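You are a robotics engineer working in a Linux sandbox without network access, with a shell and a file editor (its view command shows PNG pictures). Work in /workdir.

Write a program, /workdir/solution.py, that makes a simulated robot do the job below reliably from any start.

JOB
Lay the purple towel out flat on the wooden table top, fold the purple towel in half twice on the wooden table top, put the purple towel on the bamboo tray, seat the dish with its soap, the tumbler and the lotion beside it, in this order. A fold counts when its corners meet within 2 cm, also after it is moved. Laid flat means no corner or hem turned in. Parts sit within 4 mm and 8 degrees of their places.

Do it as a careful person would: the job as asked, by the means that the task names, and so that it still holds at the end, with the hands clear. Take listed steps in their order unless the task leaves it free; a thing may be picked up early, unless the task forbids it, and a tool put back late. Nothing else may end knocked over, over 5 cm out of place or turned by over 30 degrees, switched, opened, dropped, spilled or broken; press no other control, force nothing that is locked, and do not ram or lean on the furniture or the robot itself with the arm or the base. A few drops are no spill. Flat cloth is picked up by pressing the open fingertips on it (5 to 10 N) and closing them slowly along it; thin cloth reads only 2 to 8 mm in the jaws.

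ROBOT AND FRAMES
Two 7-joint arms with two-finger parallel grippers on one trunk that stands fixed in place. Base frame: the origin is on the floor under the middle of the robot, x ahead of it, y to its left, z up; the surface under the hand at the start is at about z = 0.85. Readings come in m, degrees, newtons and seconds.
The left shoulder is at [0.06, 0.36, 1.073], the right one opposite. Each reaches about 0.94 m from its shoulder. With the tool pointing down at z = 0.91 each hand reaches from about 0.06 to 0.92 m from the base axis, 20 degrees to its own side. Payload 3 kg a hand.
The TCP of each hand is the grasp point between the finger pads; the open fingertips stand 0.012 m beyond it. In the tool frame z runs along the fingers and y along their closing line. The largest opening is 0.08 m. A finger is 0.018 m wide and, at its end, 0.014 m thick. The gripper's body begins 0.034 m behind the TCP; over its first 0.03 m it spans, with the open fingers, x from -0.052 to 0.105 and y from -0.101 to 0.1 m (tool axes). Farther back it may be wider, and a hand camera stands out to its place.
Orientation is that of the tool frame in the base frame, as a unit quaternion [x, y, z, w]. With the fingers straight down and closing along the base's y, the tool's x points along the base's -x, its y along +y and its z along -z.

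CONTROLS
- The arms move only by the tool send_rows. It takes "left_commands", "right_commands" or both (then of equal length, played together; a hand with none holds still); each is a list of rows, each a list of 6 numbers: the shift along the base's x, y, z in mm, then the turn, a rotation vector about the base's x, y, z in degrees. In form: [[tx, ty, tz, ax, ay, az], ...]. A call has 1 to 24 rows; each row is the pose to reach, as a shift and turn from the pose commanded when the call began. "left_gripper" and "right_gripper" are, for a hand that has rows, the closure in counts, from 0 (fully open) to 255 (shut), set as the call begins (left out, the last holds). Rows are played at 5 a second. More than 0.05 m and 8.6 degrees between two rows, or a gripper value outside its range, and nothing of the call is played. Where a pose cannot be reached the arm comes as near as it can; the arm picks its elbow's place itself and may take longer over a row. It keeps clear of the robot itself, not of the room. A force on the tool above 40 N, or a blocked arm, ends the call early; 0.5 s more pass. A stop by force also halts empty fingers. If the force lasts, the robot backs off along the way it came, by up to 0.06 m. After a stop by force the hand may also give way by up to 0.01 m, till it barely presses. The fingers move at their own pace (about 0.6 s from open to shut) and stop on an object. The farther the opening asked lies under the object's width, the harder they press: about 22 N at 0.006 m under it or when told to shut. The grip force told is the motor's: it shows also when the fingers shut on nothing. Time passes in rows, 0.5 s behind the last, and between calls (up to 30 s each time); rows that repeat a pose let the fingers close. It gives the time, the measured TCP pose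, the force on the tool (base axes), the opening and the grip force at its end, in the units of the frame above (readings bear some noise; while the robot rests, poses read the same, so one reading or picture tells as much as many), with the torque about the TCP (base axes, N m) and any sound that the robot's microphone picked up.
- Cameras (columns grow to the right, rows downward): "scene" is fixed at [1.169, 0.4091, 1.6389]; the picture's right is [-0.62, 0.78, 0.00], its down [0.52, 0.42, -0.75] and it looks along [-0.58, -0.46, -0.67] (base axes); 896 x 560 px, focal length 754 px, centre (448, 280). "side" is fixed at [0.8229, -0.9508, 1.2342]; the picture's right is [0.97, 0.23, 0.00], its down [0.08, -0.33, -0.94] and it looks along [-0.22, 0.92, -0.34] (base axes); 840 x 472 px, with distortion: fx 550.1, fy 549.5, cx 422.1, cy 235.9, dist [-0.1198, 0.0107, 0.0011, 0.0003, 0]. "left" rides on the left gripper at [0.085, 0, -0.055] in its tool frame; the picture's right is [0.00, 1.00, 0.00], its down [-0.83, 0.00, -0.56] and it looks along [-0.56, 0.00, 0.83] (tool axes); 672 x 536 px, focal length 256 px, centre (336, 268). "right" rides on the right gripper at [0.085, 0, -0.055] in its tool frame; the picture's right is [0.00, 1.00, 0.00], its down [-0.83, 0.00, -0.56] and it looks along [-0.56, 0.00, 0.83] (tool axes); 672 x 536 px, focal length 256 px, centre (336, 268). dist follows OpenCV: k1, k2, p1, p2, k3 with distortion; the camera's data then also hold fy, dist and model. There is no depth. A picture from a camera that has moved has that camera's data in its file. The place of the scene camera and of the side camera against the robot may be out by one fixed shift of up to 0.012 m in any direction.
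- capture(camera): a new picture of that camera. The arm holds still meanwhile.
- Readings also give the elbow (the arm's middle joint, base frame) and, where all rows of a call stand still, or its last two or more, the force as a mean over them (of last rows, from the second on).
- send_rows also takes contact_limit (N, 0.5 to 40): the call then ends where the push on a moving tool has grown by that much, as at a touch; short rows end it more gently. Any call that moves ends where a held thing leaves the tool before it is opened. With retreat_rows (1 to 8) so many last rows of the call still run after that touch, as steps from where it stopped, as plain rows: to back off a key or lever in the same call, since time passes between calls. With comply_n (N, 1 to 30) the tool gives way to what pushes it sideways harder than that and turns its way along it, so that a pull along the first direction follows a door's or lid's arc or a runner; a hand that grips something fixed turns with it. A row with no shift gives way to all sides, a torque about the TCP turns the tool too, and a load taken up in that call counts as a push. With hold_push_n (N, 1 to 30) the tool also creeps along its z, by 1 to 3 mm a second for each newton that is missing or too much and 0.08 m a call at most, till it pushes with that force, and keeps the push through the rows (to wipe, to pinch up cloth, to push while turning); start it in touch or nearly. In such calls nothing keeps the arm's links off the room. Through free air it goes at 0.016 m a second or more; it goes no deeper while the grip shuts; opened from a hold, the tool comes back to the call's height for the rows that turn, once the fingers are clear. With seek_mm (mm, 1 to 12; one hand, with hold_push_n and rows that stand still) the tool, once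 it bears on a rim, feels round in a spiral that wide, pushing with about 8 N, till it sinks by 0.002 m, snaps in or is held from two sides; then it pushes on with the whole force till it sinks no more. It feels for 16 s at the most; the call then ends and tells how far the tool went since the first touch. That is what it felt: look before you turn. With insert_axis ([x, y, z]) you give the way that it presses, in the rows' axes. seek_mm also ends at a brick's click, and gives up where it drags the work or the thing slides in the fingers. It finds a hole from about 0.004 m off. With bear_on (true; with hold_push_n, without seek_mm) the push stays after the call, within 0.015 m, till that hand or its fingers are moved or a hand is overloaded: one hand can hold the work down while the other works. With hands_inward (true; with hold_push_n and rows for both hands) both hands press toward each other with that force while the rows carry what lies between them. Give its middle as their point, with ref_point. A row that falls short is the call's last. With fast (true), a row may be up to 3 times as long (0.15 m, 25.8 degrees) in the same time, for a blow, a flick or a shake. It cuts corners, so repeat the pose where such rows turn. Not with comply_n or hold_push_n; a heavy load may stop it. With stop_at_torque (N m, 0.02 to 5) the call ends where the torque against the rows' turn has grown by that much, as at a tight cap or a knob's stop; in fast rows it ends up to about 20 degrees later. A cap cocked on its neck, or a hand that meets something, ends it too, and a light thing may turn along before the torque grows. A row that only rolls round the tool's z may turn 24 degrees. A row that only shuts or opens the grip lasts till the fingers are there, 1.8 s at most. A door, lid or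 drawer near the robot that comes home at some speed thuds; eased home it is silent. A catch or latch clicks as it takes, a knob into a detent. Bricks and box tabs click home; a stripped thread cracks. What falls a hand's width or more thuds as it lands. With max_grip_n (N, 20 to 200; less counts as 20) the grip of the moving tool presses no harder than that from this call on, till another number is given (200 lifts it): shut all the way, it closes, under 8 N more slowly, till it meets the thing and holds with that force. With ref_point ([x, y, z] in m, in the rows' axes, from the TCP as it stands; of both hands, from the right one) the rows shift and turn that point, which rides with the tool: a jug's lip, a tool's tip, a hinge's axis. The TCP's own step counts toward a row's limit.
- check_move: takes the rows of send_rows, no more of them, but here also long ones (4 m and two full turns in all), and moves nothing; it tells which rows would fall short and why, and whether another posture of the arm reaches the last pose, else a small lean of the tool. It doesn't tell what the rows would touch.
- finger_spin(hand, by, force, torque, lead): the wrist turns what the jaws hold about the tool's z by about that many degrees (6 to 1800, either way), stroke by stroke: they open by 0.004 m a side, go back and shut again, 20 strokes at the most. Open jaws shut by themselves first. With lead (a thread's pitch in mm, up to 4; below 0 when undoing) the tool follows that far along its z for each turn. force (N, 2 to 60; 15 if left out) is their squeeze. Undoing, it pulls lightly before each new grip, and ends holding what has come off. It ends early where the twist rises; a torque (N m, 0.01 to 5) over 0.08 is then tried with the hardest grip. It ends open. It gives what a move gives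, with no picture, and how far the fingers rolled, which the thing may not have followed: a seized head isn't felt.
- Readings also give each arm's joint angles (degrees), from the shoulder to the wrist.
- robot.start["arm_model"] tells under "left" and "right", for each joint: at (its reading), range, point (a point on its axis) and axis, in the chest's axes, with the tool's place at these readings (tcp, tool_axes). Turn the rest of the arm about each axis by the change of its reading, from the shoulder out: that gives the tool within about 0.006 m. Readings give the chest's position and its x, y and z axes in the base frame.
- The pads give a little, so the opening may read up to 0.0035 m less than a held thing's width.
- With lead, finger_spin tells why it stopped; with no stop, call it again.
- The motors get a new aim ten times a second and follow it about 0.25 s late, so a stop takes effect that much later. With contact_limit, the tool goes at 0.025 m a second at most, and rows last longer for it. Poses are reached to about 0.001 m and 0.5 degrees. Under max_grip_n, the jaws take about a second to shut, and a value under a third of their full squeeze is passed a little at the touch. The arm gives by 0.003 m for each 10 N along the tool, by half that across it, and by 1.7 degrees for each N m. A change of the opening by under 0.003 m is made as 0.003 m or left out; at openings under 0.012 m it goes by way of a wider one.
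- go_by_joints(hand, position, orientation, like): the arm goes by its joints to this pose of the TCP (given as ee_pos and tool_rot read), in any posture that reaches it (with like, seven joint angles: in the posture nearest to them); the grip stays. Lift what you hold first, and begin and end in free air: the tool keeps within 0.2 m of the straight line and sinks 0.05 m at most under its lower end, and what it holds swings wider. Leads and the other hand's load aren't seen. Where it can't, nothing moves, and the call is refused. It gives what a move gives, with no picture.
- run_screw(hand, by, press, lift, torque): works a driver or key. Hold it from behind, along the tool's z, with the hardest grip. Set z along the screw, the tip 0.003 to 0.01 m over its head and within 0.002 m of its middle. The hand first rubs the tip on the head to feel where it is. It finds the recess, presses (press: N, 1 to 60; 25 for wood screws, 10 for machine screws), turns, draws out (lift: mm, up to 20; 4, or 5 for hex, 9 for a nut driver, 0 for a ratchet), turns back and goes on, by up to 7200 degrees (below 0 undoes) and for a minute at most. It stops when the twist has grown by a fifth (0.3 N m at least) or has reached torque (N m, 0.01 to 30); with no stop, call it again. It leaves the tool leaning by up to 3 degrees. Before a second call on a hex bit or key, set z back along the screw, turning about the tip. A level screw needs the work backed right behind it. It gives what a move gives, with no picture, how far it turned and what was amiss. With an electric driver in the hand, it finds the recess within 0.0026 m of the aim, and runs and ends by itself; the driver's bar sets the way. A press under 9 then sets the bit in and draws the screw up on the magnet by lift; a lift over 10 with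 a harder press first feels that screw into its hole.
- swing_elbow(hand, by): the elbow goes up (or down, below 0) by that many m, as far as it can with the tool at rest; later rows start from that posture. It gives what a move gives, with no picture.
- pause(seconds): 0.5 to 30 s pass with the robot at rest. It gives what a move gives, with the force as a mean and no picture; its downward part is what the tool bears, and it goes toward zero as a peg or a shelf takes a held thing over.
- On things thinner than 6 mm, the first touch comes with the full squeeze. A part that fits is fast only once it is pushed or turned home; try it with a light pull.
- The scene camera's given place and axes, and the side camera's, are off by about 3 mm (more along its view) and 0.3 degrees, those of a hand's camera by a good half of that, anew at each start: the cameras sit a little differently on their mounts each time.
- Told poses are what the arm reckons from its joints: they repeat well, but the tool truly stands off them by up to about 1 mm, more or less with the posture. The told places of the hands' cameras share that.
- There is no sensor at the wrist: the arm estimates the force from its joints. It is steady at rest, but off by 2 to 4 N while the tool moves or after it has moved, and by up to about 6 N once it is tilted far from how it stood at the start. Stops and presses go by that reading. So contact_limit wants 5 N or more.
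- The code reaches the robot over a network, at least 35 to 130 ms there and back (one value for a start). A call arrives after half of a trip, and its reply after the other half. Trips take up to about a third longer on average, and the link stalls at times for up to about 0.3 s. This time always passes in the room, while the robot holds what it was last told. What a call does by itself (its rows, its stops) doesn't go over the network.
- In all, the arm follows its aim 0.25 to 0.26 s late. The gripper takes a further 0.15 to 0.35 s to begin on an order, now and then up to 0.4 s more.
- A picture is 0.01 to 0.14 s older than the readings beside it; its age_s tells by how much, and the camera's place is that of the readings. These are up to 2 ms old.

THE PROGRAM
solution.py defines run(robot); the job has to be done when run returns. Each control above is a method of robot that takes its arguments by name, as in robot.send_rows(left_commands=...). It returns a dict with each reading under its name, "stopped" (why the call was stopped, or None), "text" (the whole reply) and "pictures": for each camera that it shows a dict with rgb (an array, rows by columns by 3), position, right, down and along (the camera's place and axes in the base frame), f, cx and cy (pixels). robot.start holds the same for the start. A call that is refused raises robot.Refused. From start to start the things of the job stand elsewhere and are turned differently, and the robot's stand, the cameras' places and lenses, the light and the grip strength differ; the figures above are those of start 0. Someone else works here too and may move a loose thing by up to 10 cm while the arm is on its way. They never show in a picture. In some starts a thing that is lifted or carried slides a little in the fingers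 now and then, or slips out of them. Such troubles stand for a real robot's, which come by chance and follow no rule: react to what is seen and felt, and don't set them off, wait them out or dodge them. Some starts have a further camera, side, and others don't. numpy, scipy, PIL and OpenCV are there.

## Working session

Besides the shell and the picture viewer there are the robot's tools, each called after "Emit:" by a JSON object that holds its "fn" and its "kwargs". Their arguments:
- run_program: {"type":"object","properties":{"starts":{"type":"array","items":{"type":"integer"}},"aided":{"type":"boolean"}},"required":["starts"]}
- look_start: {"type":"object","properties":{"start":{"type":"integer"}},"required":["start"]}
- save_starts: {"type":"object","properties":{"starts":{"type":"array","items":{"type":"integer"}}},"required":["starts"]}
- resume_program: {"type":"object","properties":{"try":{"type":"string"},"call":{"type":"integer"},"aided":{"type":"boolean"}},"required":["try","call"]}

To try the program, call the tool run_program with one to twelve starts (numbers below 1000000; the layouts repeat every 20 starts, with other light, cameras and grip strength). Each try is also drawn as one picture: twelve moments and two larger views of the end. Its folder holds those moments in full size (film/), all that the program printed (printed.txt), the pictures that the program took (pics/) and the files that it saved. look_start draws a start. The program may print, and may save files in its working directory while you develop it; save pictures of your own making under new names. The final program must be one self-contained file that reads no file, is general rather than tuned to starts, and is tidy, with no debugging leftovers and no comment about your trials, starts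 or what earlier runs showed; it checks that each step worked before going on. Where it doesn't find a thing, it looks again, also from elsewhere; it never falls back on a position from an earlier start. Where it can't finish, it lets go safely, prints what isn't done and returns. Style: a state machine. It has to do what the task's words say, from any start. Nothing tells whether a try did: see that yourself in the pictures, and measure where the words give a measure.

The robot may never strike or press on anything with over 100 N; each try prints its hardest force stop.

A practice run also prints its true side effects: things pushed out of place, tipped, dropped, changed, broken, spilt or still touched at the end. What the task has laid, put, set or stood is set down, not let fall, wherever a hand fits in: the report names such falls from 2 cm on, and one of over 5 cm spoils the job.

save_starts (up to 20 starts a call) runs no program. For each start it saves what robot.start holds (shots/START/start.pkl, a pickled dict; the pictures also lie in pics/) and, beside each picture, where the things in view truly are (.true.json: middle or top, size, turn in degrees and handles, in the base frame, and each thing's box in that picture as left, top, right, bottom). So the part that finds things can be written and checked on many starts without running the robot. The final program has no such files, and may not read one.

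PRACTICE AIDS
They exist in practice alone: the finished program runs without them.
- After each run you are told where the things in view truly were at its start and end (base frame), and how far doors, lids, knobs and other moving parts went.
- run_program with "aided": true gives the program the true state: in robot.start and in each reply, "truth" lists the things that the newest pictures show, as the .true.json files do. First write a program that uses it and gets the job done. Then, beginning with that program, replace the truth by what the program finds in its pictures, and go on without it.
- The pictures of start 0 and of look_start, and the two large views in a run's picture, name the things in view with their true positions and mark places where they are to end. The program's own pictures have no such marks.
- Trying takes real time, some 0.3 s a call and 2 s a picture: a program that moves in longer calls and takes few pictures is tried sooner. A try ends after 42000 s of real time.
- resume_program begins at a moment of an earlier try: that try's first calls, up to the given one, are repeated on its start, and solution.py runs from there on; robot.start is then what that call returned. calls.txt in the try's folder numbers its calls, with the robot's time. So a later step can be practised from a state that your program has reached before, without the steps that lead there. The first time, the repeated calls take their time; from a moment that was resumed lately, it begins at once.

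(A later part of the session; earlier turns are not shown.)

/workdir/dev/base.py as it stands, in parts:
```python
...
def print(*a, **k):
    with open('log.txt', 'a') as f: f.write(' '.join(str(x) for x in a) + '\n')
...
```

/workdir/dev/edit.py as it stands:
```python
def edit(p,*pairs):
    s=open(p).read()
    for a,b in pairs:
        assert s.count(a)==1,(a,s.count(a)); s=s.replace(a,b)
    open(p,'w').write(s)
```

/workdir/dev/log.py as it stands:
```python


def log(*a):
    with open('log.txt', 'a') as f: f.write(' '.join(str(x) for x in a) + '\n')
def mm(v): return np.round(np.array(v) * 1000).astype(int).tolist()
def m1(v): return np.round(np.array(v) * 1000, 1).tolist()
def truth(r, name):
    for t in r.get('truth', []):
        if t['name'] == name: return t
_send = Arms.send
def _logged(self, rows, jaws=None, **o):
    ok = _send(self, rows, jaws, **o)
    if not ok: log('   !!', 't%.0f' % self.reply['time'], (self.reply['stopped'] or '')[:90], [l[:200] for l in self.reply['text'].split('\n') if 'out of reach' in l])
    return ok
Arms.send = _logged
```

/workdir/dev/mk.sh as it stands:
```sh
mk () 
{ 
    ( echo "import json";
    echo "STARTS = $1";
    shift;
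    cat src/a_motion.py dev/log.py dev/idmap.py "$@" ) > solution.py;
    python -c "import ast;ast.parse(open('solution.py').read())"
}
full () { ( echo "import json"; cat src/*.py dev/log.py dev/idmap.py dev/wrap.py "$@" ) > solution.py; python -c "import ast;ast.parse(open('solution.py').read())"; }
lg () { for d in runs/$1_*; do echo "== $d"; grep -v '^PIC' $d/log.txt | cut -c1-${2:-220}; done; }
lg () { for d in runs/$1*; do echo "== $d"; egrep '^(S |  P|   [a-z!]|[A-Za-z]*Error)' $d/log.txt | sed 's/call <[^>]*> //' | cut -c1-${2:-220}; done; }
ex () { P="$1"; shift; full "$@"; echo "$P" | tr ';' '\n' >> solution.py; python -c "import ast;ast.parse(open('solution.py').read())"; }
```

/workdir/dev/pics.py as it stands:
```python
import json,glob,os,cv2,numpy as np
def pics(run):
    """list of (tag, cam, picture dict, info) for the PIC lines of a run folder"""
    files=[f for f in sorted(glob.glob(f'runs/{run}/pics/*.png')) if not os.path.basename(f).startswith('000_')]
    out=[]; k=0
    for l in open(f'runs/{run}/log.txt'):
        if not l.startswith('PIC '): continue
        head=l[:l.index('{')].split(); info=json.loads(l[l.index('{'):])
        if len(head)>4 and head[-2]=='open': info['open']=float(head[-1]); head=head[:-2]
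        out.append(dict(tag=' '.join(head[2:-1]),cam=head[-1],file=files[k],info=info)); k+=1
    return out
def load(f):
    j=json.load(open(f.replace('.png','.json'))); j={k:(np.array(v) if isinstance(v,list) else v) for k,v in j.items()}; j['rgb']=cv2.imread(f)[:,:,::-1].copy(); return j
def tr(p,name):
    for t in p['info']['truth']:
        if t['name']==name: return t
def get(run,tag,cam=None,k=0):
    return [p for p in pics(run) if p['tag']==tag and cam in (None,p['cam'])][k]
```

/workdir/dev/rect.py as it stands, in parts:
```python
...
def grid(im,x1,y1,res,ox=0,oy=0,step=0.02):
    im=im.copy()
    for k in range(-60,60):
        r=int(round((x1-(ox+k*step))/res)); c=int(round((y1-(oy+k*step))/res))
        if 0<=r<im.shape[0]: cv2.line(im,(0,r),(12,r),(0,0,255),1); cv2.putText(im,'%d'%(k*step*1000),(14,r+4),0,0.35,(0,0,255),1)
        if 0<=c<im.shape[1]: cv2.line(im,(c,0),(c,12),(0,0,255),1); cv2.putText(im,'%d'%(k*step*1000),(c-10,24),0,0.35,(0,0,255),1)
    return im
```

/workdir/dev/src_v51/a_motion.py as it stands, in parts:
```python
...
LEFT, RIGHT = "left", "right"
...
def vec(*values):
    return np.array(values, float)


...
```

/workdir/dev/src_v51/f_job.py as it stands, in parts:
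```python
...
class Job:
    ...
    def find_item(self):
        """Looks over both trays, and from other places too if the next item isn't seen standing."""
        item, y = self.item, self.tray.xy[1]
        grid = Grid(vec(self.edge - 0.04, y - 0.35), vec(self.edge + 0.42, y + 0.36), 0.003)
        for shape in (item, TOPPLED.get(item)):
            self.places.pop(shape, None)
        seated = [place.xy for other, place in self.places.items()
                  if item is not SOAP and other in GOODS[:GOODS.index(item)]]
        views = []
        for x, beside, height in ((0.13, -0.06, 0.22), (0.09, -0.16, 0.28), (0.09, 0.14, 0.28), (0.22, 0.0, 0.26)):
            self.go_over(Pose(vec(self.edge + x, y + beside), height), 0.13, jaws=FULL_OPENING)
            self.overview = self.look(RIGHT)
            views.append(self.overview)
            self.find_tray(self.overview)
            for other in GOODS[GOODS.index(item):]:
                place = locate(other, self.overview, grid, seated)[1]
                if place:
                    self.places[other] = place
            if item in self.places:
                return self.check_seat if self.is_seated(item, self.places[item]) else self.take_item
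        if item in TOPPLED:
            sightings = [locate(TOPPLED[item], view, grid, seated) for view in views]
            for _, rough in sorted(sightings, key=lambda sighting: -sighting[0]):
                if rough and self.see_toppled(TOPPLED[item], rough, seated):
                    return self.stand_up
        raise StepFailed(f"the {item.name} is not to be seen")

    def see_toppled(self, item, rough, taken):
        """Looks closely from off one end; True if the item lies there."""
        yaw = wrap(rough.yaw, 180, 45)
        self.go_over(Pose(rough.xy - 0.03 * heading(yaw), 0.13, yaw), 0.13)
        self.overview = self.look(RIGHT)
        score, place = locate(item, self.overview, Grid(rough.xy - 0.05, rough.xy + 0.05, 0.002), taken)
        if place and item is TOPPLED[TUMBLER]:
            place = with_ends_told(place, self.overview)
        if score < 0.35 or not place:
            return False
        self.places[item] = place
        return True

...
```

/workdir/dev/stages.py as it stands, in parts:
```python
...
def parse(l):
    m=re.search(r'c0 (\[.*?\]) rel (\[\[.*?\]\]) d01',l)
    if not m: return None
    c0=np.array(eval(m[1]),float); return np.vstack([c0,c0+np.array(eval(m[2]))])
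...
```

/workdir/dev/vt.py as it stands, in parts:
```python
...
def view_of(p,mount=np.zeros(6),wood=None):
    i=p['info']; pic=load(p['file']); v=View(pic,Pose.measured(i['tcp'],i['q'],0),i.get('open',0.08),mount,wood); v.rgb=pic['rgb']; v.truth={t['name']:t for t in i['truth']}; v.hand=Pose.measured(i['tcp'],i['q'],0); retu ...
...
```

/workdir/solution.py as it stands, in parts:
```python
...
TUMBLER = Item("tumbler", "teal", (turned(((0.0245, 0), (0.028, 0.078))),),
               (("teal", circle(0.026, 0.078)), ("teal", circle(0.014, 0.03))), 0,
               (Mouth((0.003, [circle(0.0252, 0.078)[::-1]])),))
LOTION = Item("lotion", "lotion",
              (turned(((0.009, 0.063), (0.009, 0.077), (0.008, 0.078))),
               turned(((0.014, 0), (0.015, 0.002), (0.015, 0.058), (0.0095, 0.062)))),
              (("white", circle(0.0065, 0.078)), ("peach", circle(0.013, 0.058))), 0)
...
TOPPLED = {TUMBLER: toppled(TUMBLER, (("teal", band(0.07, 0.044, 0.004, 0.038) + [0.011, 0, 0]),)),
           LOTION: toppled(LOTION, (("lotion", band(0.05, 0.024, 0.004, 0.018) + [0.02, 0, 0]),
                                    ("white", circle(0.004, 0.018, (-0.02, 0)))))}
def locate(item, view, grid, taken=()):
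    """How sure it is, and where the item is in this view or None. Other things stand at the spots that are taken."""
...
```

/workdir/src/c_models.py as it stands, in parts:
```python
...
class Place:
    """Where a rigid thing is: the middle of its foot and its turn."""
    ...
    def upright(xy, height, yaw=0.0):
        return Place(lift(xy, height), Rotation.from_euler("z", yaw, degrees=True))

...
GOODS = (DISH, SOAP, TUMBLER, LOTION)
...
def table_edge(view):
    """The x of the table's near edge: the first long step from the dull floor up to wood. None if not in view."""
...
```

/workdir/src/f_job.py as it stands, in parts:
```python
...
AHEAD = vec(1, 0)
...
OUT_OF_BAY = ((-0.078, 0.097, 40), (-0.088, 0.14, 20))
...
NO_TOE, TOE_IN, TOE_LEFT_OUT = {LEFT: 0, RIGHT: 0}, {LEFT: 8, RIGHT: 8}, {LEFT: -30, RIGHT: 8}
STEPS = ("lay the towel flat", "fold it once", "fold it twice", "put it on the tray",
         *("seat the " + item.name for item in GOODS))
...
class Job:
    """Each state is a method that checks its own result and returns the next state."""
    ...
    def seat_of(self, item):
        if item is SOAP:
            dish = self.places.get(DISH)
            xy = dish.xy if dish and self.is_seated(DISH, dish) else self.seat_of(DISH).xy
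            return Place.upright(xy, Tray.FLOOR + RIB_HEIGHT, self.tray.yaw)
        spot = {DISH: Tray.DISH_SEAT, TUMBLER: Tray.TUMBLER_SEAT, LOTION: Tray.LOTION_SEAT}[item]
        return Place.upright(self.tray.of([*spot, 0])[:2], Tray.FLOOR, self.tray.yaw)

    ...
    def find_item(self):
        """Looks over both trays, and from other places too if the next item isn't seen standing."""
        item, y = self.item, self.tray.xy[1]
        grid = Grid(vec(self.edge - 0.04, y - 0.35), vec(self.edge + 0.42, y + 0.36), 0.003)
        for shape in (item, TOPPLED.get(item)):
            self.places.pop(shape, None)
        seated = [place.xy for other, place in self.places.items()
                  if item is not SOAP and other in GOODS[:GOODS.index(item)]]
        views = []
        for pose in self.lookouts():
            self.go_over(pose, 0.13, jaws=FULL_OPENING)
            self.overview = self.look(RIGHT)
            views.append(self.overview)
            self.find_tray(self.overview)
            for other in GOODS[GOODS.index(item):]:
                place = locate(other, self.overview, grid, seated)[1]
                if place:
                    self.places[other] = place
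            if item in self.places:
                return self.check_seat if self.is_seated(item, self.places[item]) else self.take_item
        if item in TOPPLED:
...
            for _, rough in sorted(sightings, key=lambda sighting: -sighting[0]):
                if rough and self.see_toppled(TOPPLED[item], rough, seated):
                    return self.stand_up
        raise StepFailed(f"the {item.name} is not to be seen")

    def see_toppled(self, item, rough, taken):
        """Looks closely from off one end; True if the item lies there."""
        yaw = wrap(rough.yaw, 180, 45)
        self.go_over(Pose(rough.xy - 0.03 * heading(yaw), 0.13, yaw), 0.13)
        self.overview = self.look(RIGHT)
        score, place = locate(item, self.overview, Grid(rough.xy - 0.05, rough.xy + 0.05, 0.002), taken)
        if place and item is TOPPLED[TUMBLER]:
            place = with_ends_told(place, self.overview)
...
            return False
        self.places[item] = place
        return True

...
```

```bash
cd /workdir && cmp solution.py dev/solution_v51.py && echo "solution is v51" && python - <<'E'
import sys; sys.path.insert(0,'dev')
from edit import edit
edit('src/f_job.py',
("""            sightings = [locate(TOPPLED[item], view, grid, seated) for view in views]
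""","""            within_rolling = replace(grid, high=grid.high + 0.07 * AHEAD)
            sightings = [locate(TOPPLED[item], view, within_rolling, seated) for view in views]
"""),
("""        if score < 0.35 or not place:
""","""        if score < SURE_OF_TOPPLED[item] or not place:
"""),
("""NO_TOE, TOE_IN,""","""# The score that a close view must give. Glare on metal can look somewhat like the pale lotion.
SURE_OF_TOPPLED = {TOPPLED[TUMBLER]: 0.35, TOPPLED[LOTION]: 0.5}
NO_TOE, TOE_IN,"""))
E
diff -r src dev/src_v51; source dev/mk.sh; full dev/t9.py; echo built
```

```text
solution is v51
diff -r src/f_job.py dev/src_v51/f_job.py
16,17d15
< # The score that a close view must give. Glare on metal can look somewhat like the pale lotion.
< SURE_OF_TOPPLED = {TOPPLED[TUMBLER]: 0.35, TOPPLED[LOTION]: 0.5}
630,635d627
<     def lookouts(self):
<         """The poses from which the goods are looked for; the last one sees behind the seated tumbler."""
<         spots = ((0.13, -0.06, 0.22), (0.09, -0.16, 0.28), (0.09, 0.14, 0.28), (0.22, 0.0, 0.26))
<         return [*(Pose(vec(self.edge + x, self.tray.xy[1] + beside), height) for x, beside, height in spots),
<                 Pose(self.seat_of(LOTION).xy + [-0.02, 0.05], 0.18, 90)]
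< 
645,646c637,638
<         for pose in self.lookouts():
<             self.go_over(pose, 0.13, jaws=FULL_OPENING)
---
>         for x, beside, height in ((0.13, -0.06, 0.22), (0.09, -0.16, 0.28), (0.09, 0.14, 0.28), (0.22, 0.0, 0.26)):
>             self.go_over(Pose(vec(self.edge + x, y + beside), height), 0.13, jaws=FULL_OPENING)
657,658c649
<             within_rolling = replace(grid, high=grid.high + 0.07 * AHEAD)
<             sightings = [locate(TOPPLED[item], view, within_rolling, seated) for view in views]
---
>             sightings = [locate(TOPPLED[item], view, grid, seated) for view in views]
672c663
<         if score < SURE_OF_TOPPLED[item] or not place:
---
>         if score < 0.35 or not place:
built
```

```bash
cd /workdir && awk '{print}' runs/057_start10/calls.txt | sed -n '106,118p' | cut -c1-150; python - <<'E'
import sys; sys.path.insert(0,'/workdir/dev')
from vt import *
P=pics('057_start10'); print(P[-1]['info']['mount'], table_edge(view_of(P[1+1])), tr(P[0],'bamboo guest tray')['centre'])
E
```

```text
106 144.1 s pause
107 144.2 s capture
108 147.7 s send_rows
109 148.8 s pause
110 148.9 s capture
111 152.3 s send_rows
112 153.3 s pause
113 153.4 s capture
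114 154.4 s send_rows
115 155.2 s send_rows
116 158.3 s send_rows
117 159.4 s pause
118 159.5 s capture
[0.0006537820824120772, 0.0011696710379395256, 0.0009085458820541522, -0.0018976477775378086, -0.0019948803922849884, -0.0009240045924789475] 0.42380000000000007 [0.715, -0.27, 0.863]
```

```bash
cd /workdir && python - <<'E'
import sys; sys.path.insert(0,'/workdir/dev')
from vt import *
P=pics('057_start10'); print([table_edge(view_of(p)) for p in P[:4]], [p['cam'] for p in P[:4]])
E
cat > dev/t13.py <<'E'

def run(robot):
    job = Job(robot)
    job.edge = .425; job.tray = Place.upright((.715, -.27), 0, 0)
    job.mount[RIGHT] = vec(0.00065, 0.00117, 0.00091, -0.0019, -0.002, -0.00092)
    for it in GOODS[:3]: job.places[it] = job.seat_of(it)
    job.todo = STEPS[7:]
    try: job.run(job.find_item)
    except Exception: log(traceback.format_exc())
E
source dev/mk.sh; full dev/t13.py
```

```text
[0.42310000000000003, 0.4265, 0.42380000000000007, 0.5589000000000001] ['right', 'left', 'right', 'right']
```

Emit:
{"fn": "resume_program", "kwargs": {"try": "057_start10", "call": 115, "aided": true}}

```text
start 10: the program ran to its end; ended at 287 s after 87 calls; force stops 0; side effects: none; picture: runs/058_start10/film.png
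truly, at the start (base frame, m): purple towel middle [0.566, 0.369, 0.862], its own corners [[0.611, 0.233, 0.853], [0.618, 0.232, 0.871], [0.573, 0.512, 0.878], [0.499, 0.503, 0.853]], 31% lying open; wooden table top top [0.835, -0.2, 0.85], turned -90.0 degrees; bamboo tray top [0.715, -0.216, 0.856], turned -90.0 degrees; ribbed soap dish middle [0.512, -0.153, 0.864], turned -3.0 degrees; guest soap middle [0.506, -0.257, 0.867], turned -58.0 degrees; teal tumbler middle [0.501, -0.339, 0.894], turned -93.0 degrees; guest lotion bottle middle [0.497, -0.405, 0.894], turned -93.0 degrees; guest goods tray middle [0.505, -0.265, 0.854], turned -93.0 degrees; pink tablet middle [0.78, 0.414, 0.857], turned 90.0 degrees; orange tablet middle [0.759, 0.435, 0.857], turned 90.0 degrees; tablet dish middle [0.78, 0.435, 0.857], turned 90.0 degrees; foundation brush middle [0.86, 0.257, 0.857], turned 87.0 degrees; yellow tablet middle [0.801, 0.435, 0.857], turned 90.0 degrees; white tablet middle [0.78, 0.456, 0.857], turned 90.0 degrees; worn brush head middle [0.948, 0.1, 1.043], turned -90.0 degrees; bamboo guest tray middle [0.715, -0.27, 0.863], turned -90.0 degrees
truly, at the end (base frame, m): purple towel middle [0.566, 0.369, 0.862], its own corners [[0.611, 0.233, 0.853], [0.618, 0.232, 0.871], [0.573, 0.512, 0.878], [0.499, 0.503, 0.853]], 31% lying open; wooden table top top [0.835, -0.2, 0.85], turned -90.0 degrees; bamboo tray top [0.715, -0.216, 0.856], turned -90.0 degrees; ribbed soap dish middle [0.647, -0.378, 0.865], turned -90.0 degrees; guest soap middle [0.647, -0.377, 0.877], turned -90.0 degrees; teal tumbler middle [0.734, -0.377, 0.895], turned -92.0 degrees; guest lotion bottle middle [0.804, -0.378, 0.895], turned -155.0 degrees; bamboo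 guest tray middle [0.715, -0.27, 0.863], turned -90.0 degrees; guest goods tray middle [0.505, -0.265, 0.854], turned -93.0 degrees; nail lamp start button middle [1.017, -0.451, 0.958], slid to -0.0 (shut 0.0, open 0.003); nail lamp middle [1.05, -0.415, 0.903], turned -90.0 degrees; battery charger middle [1.045, -0.215, 0.869], turned -90.0 degrees; tweezers leg middle [0.777, -0.663, 0.858], turned to -0.0 degrees (shut 6.0, open 0.0); tweezers middle [0.783, -0.665, 0.858], turned -88.0 degrees; orange tablet middle [0.759, 0.435, 0.857], turned 90.0 degrees; pink tablet middle [0.78, 0.414, 0.857], turned 90.0 degrees
truly, parts that move: nail lamp start button slides from 0 (shut) to 3 (open) mm: -0 at the start, -0 to -0 on the way, -0 at the end; tweezers leg turns from 6 (shut) to 0 (open) degrees: -0 at the start, -0 to -0 on the way, -0 at the end; battery tester button slides from 0 (shut) to 3 (open) mm: -0 at the start, -0 to -0 on the way, -0 at the end; uv sanitizer start button slides from 0 (shut) to 3 (open) mm: -0 at the start, -0 to -0 on the way, -0 at the end; uv sanitizer lid turns from 0 (shut) to 105 (open) degrees: -0 at the start, -0 to -0 on the way, -0 at the end; toothbrush button slides from 0 (shut) to 3 (open) mm: -0 at the start, -0 to -0 on the way, -0 at the end
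```

```bash
cd /workdir && cat src/*.py > solution.py && cp solution.py dev/solution_v59.py && rm -rf dev/src_v59 && cp -r src dev/src_v59 && python - <<'E'
import ast,re
s=open('solution.py').read(); t=ast.parse(s)
print('long lines',[i+1 for i,l in enumerate(s.split('\n')) if len(l)>120])
names=[n.name for n in ast.walk(t) if isinstance(n,(ast.FunctionDef,ast.ClassDef))]+[x.id for n in t.body if isinstance(n,ast.Assign) for tg in n.targets for x in ast.walk(tg) if isinstance(x,ast.Name)]
print('unused',[n for n in names if len(re.findall(r'\b'+n+r'\b',s))<2])
print('file/truth use',re.findall(r'\bopen\(|truth|pickle|imread|json',s))
E
python -c "import solution" && rm -rf __pycache__ && echo imports ok
```

```text
long lines []
unused []
file/truth use []
imports ok
```

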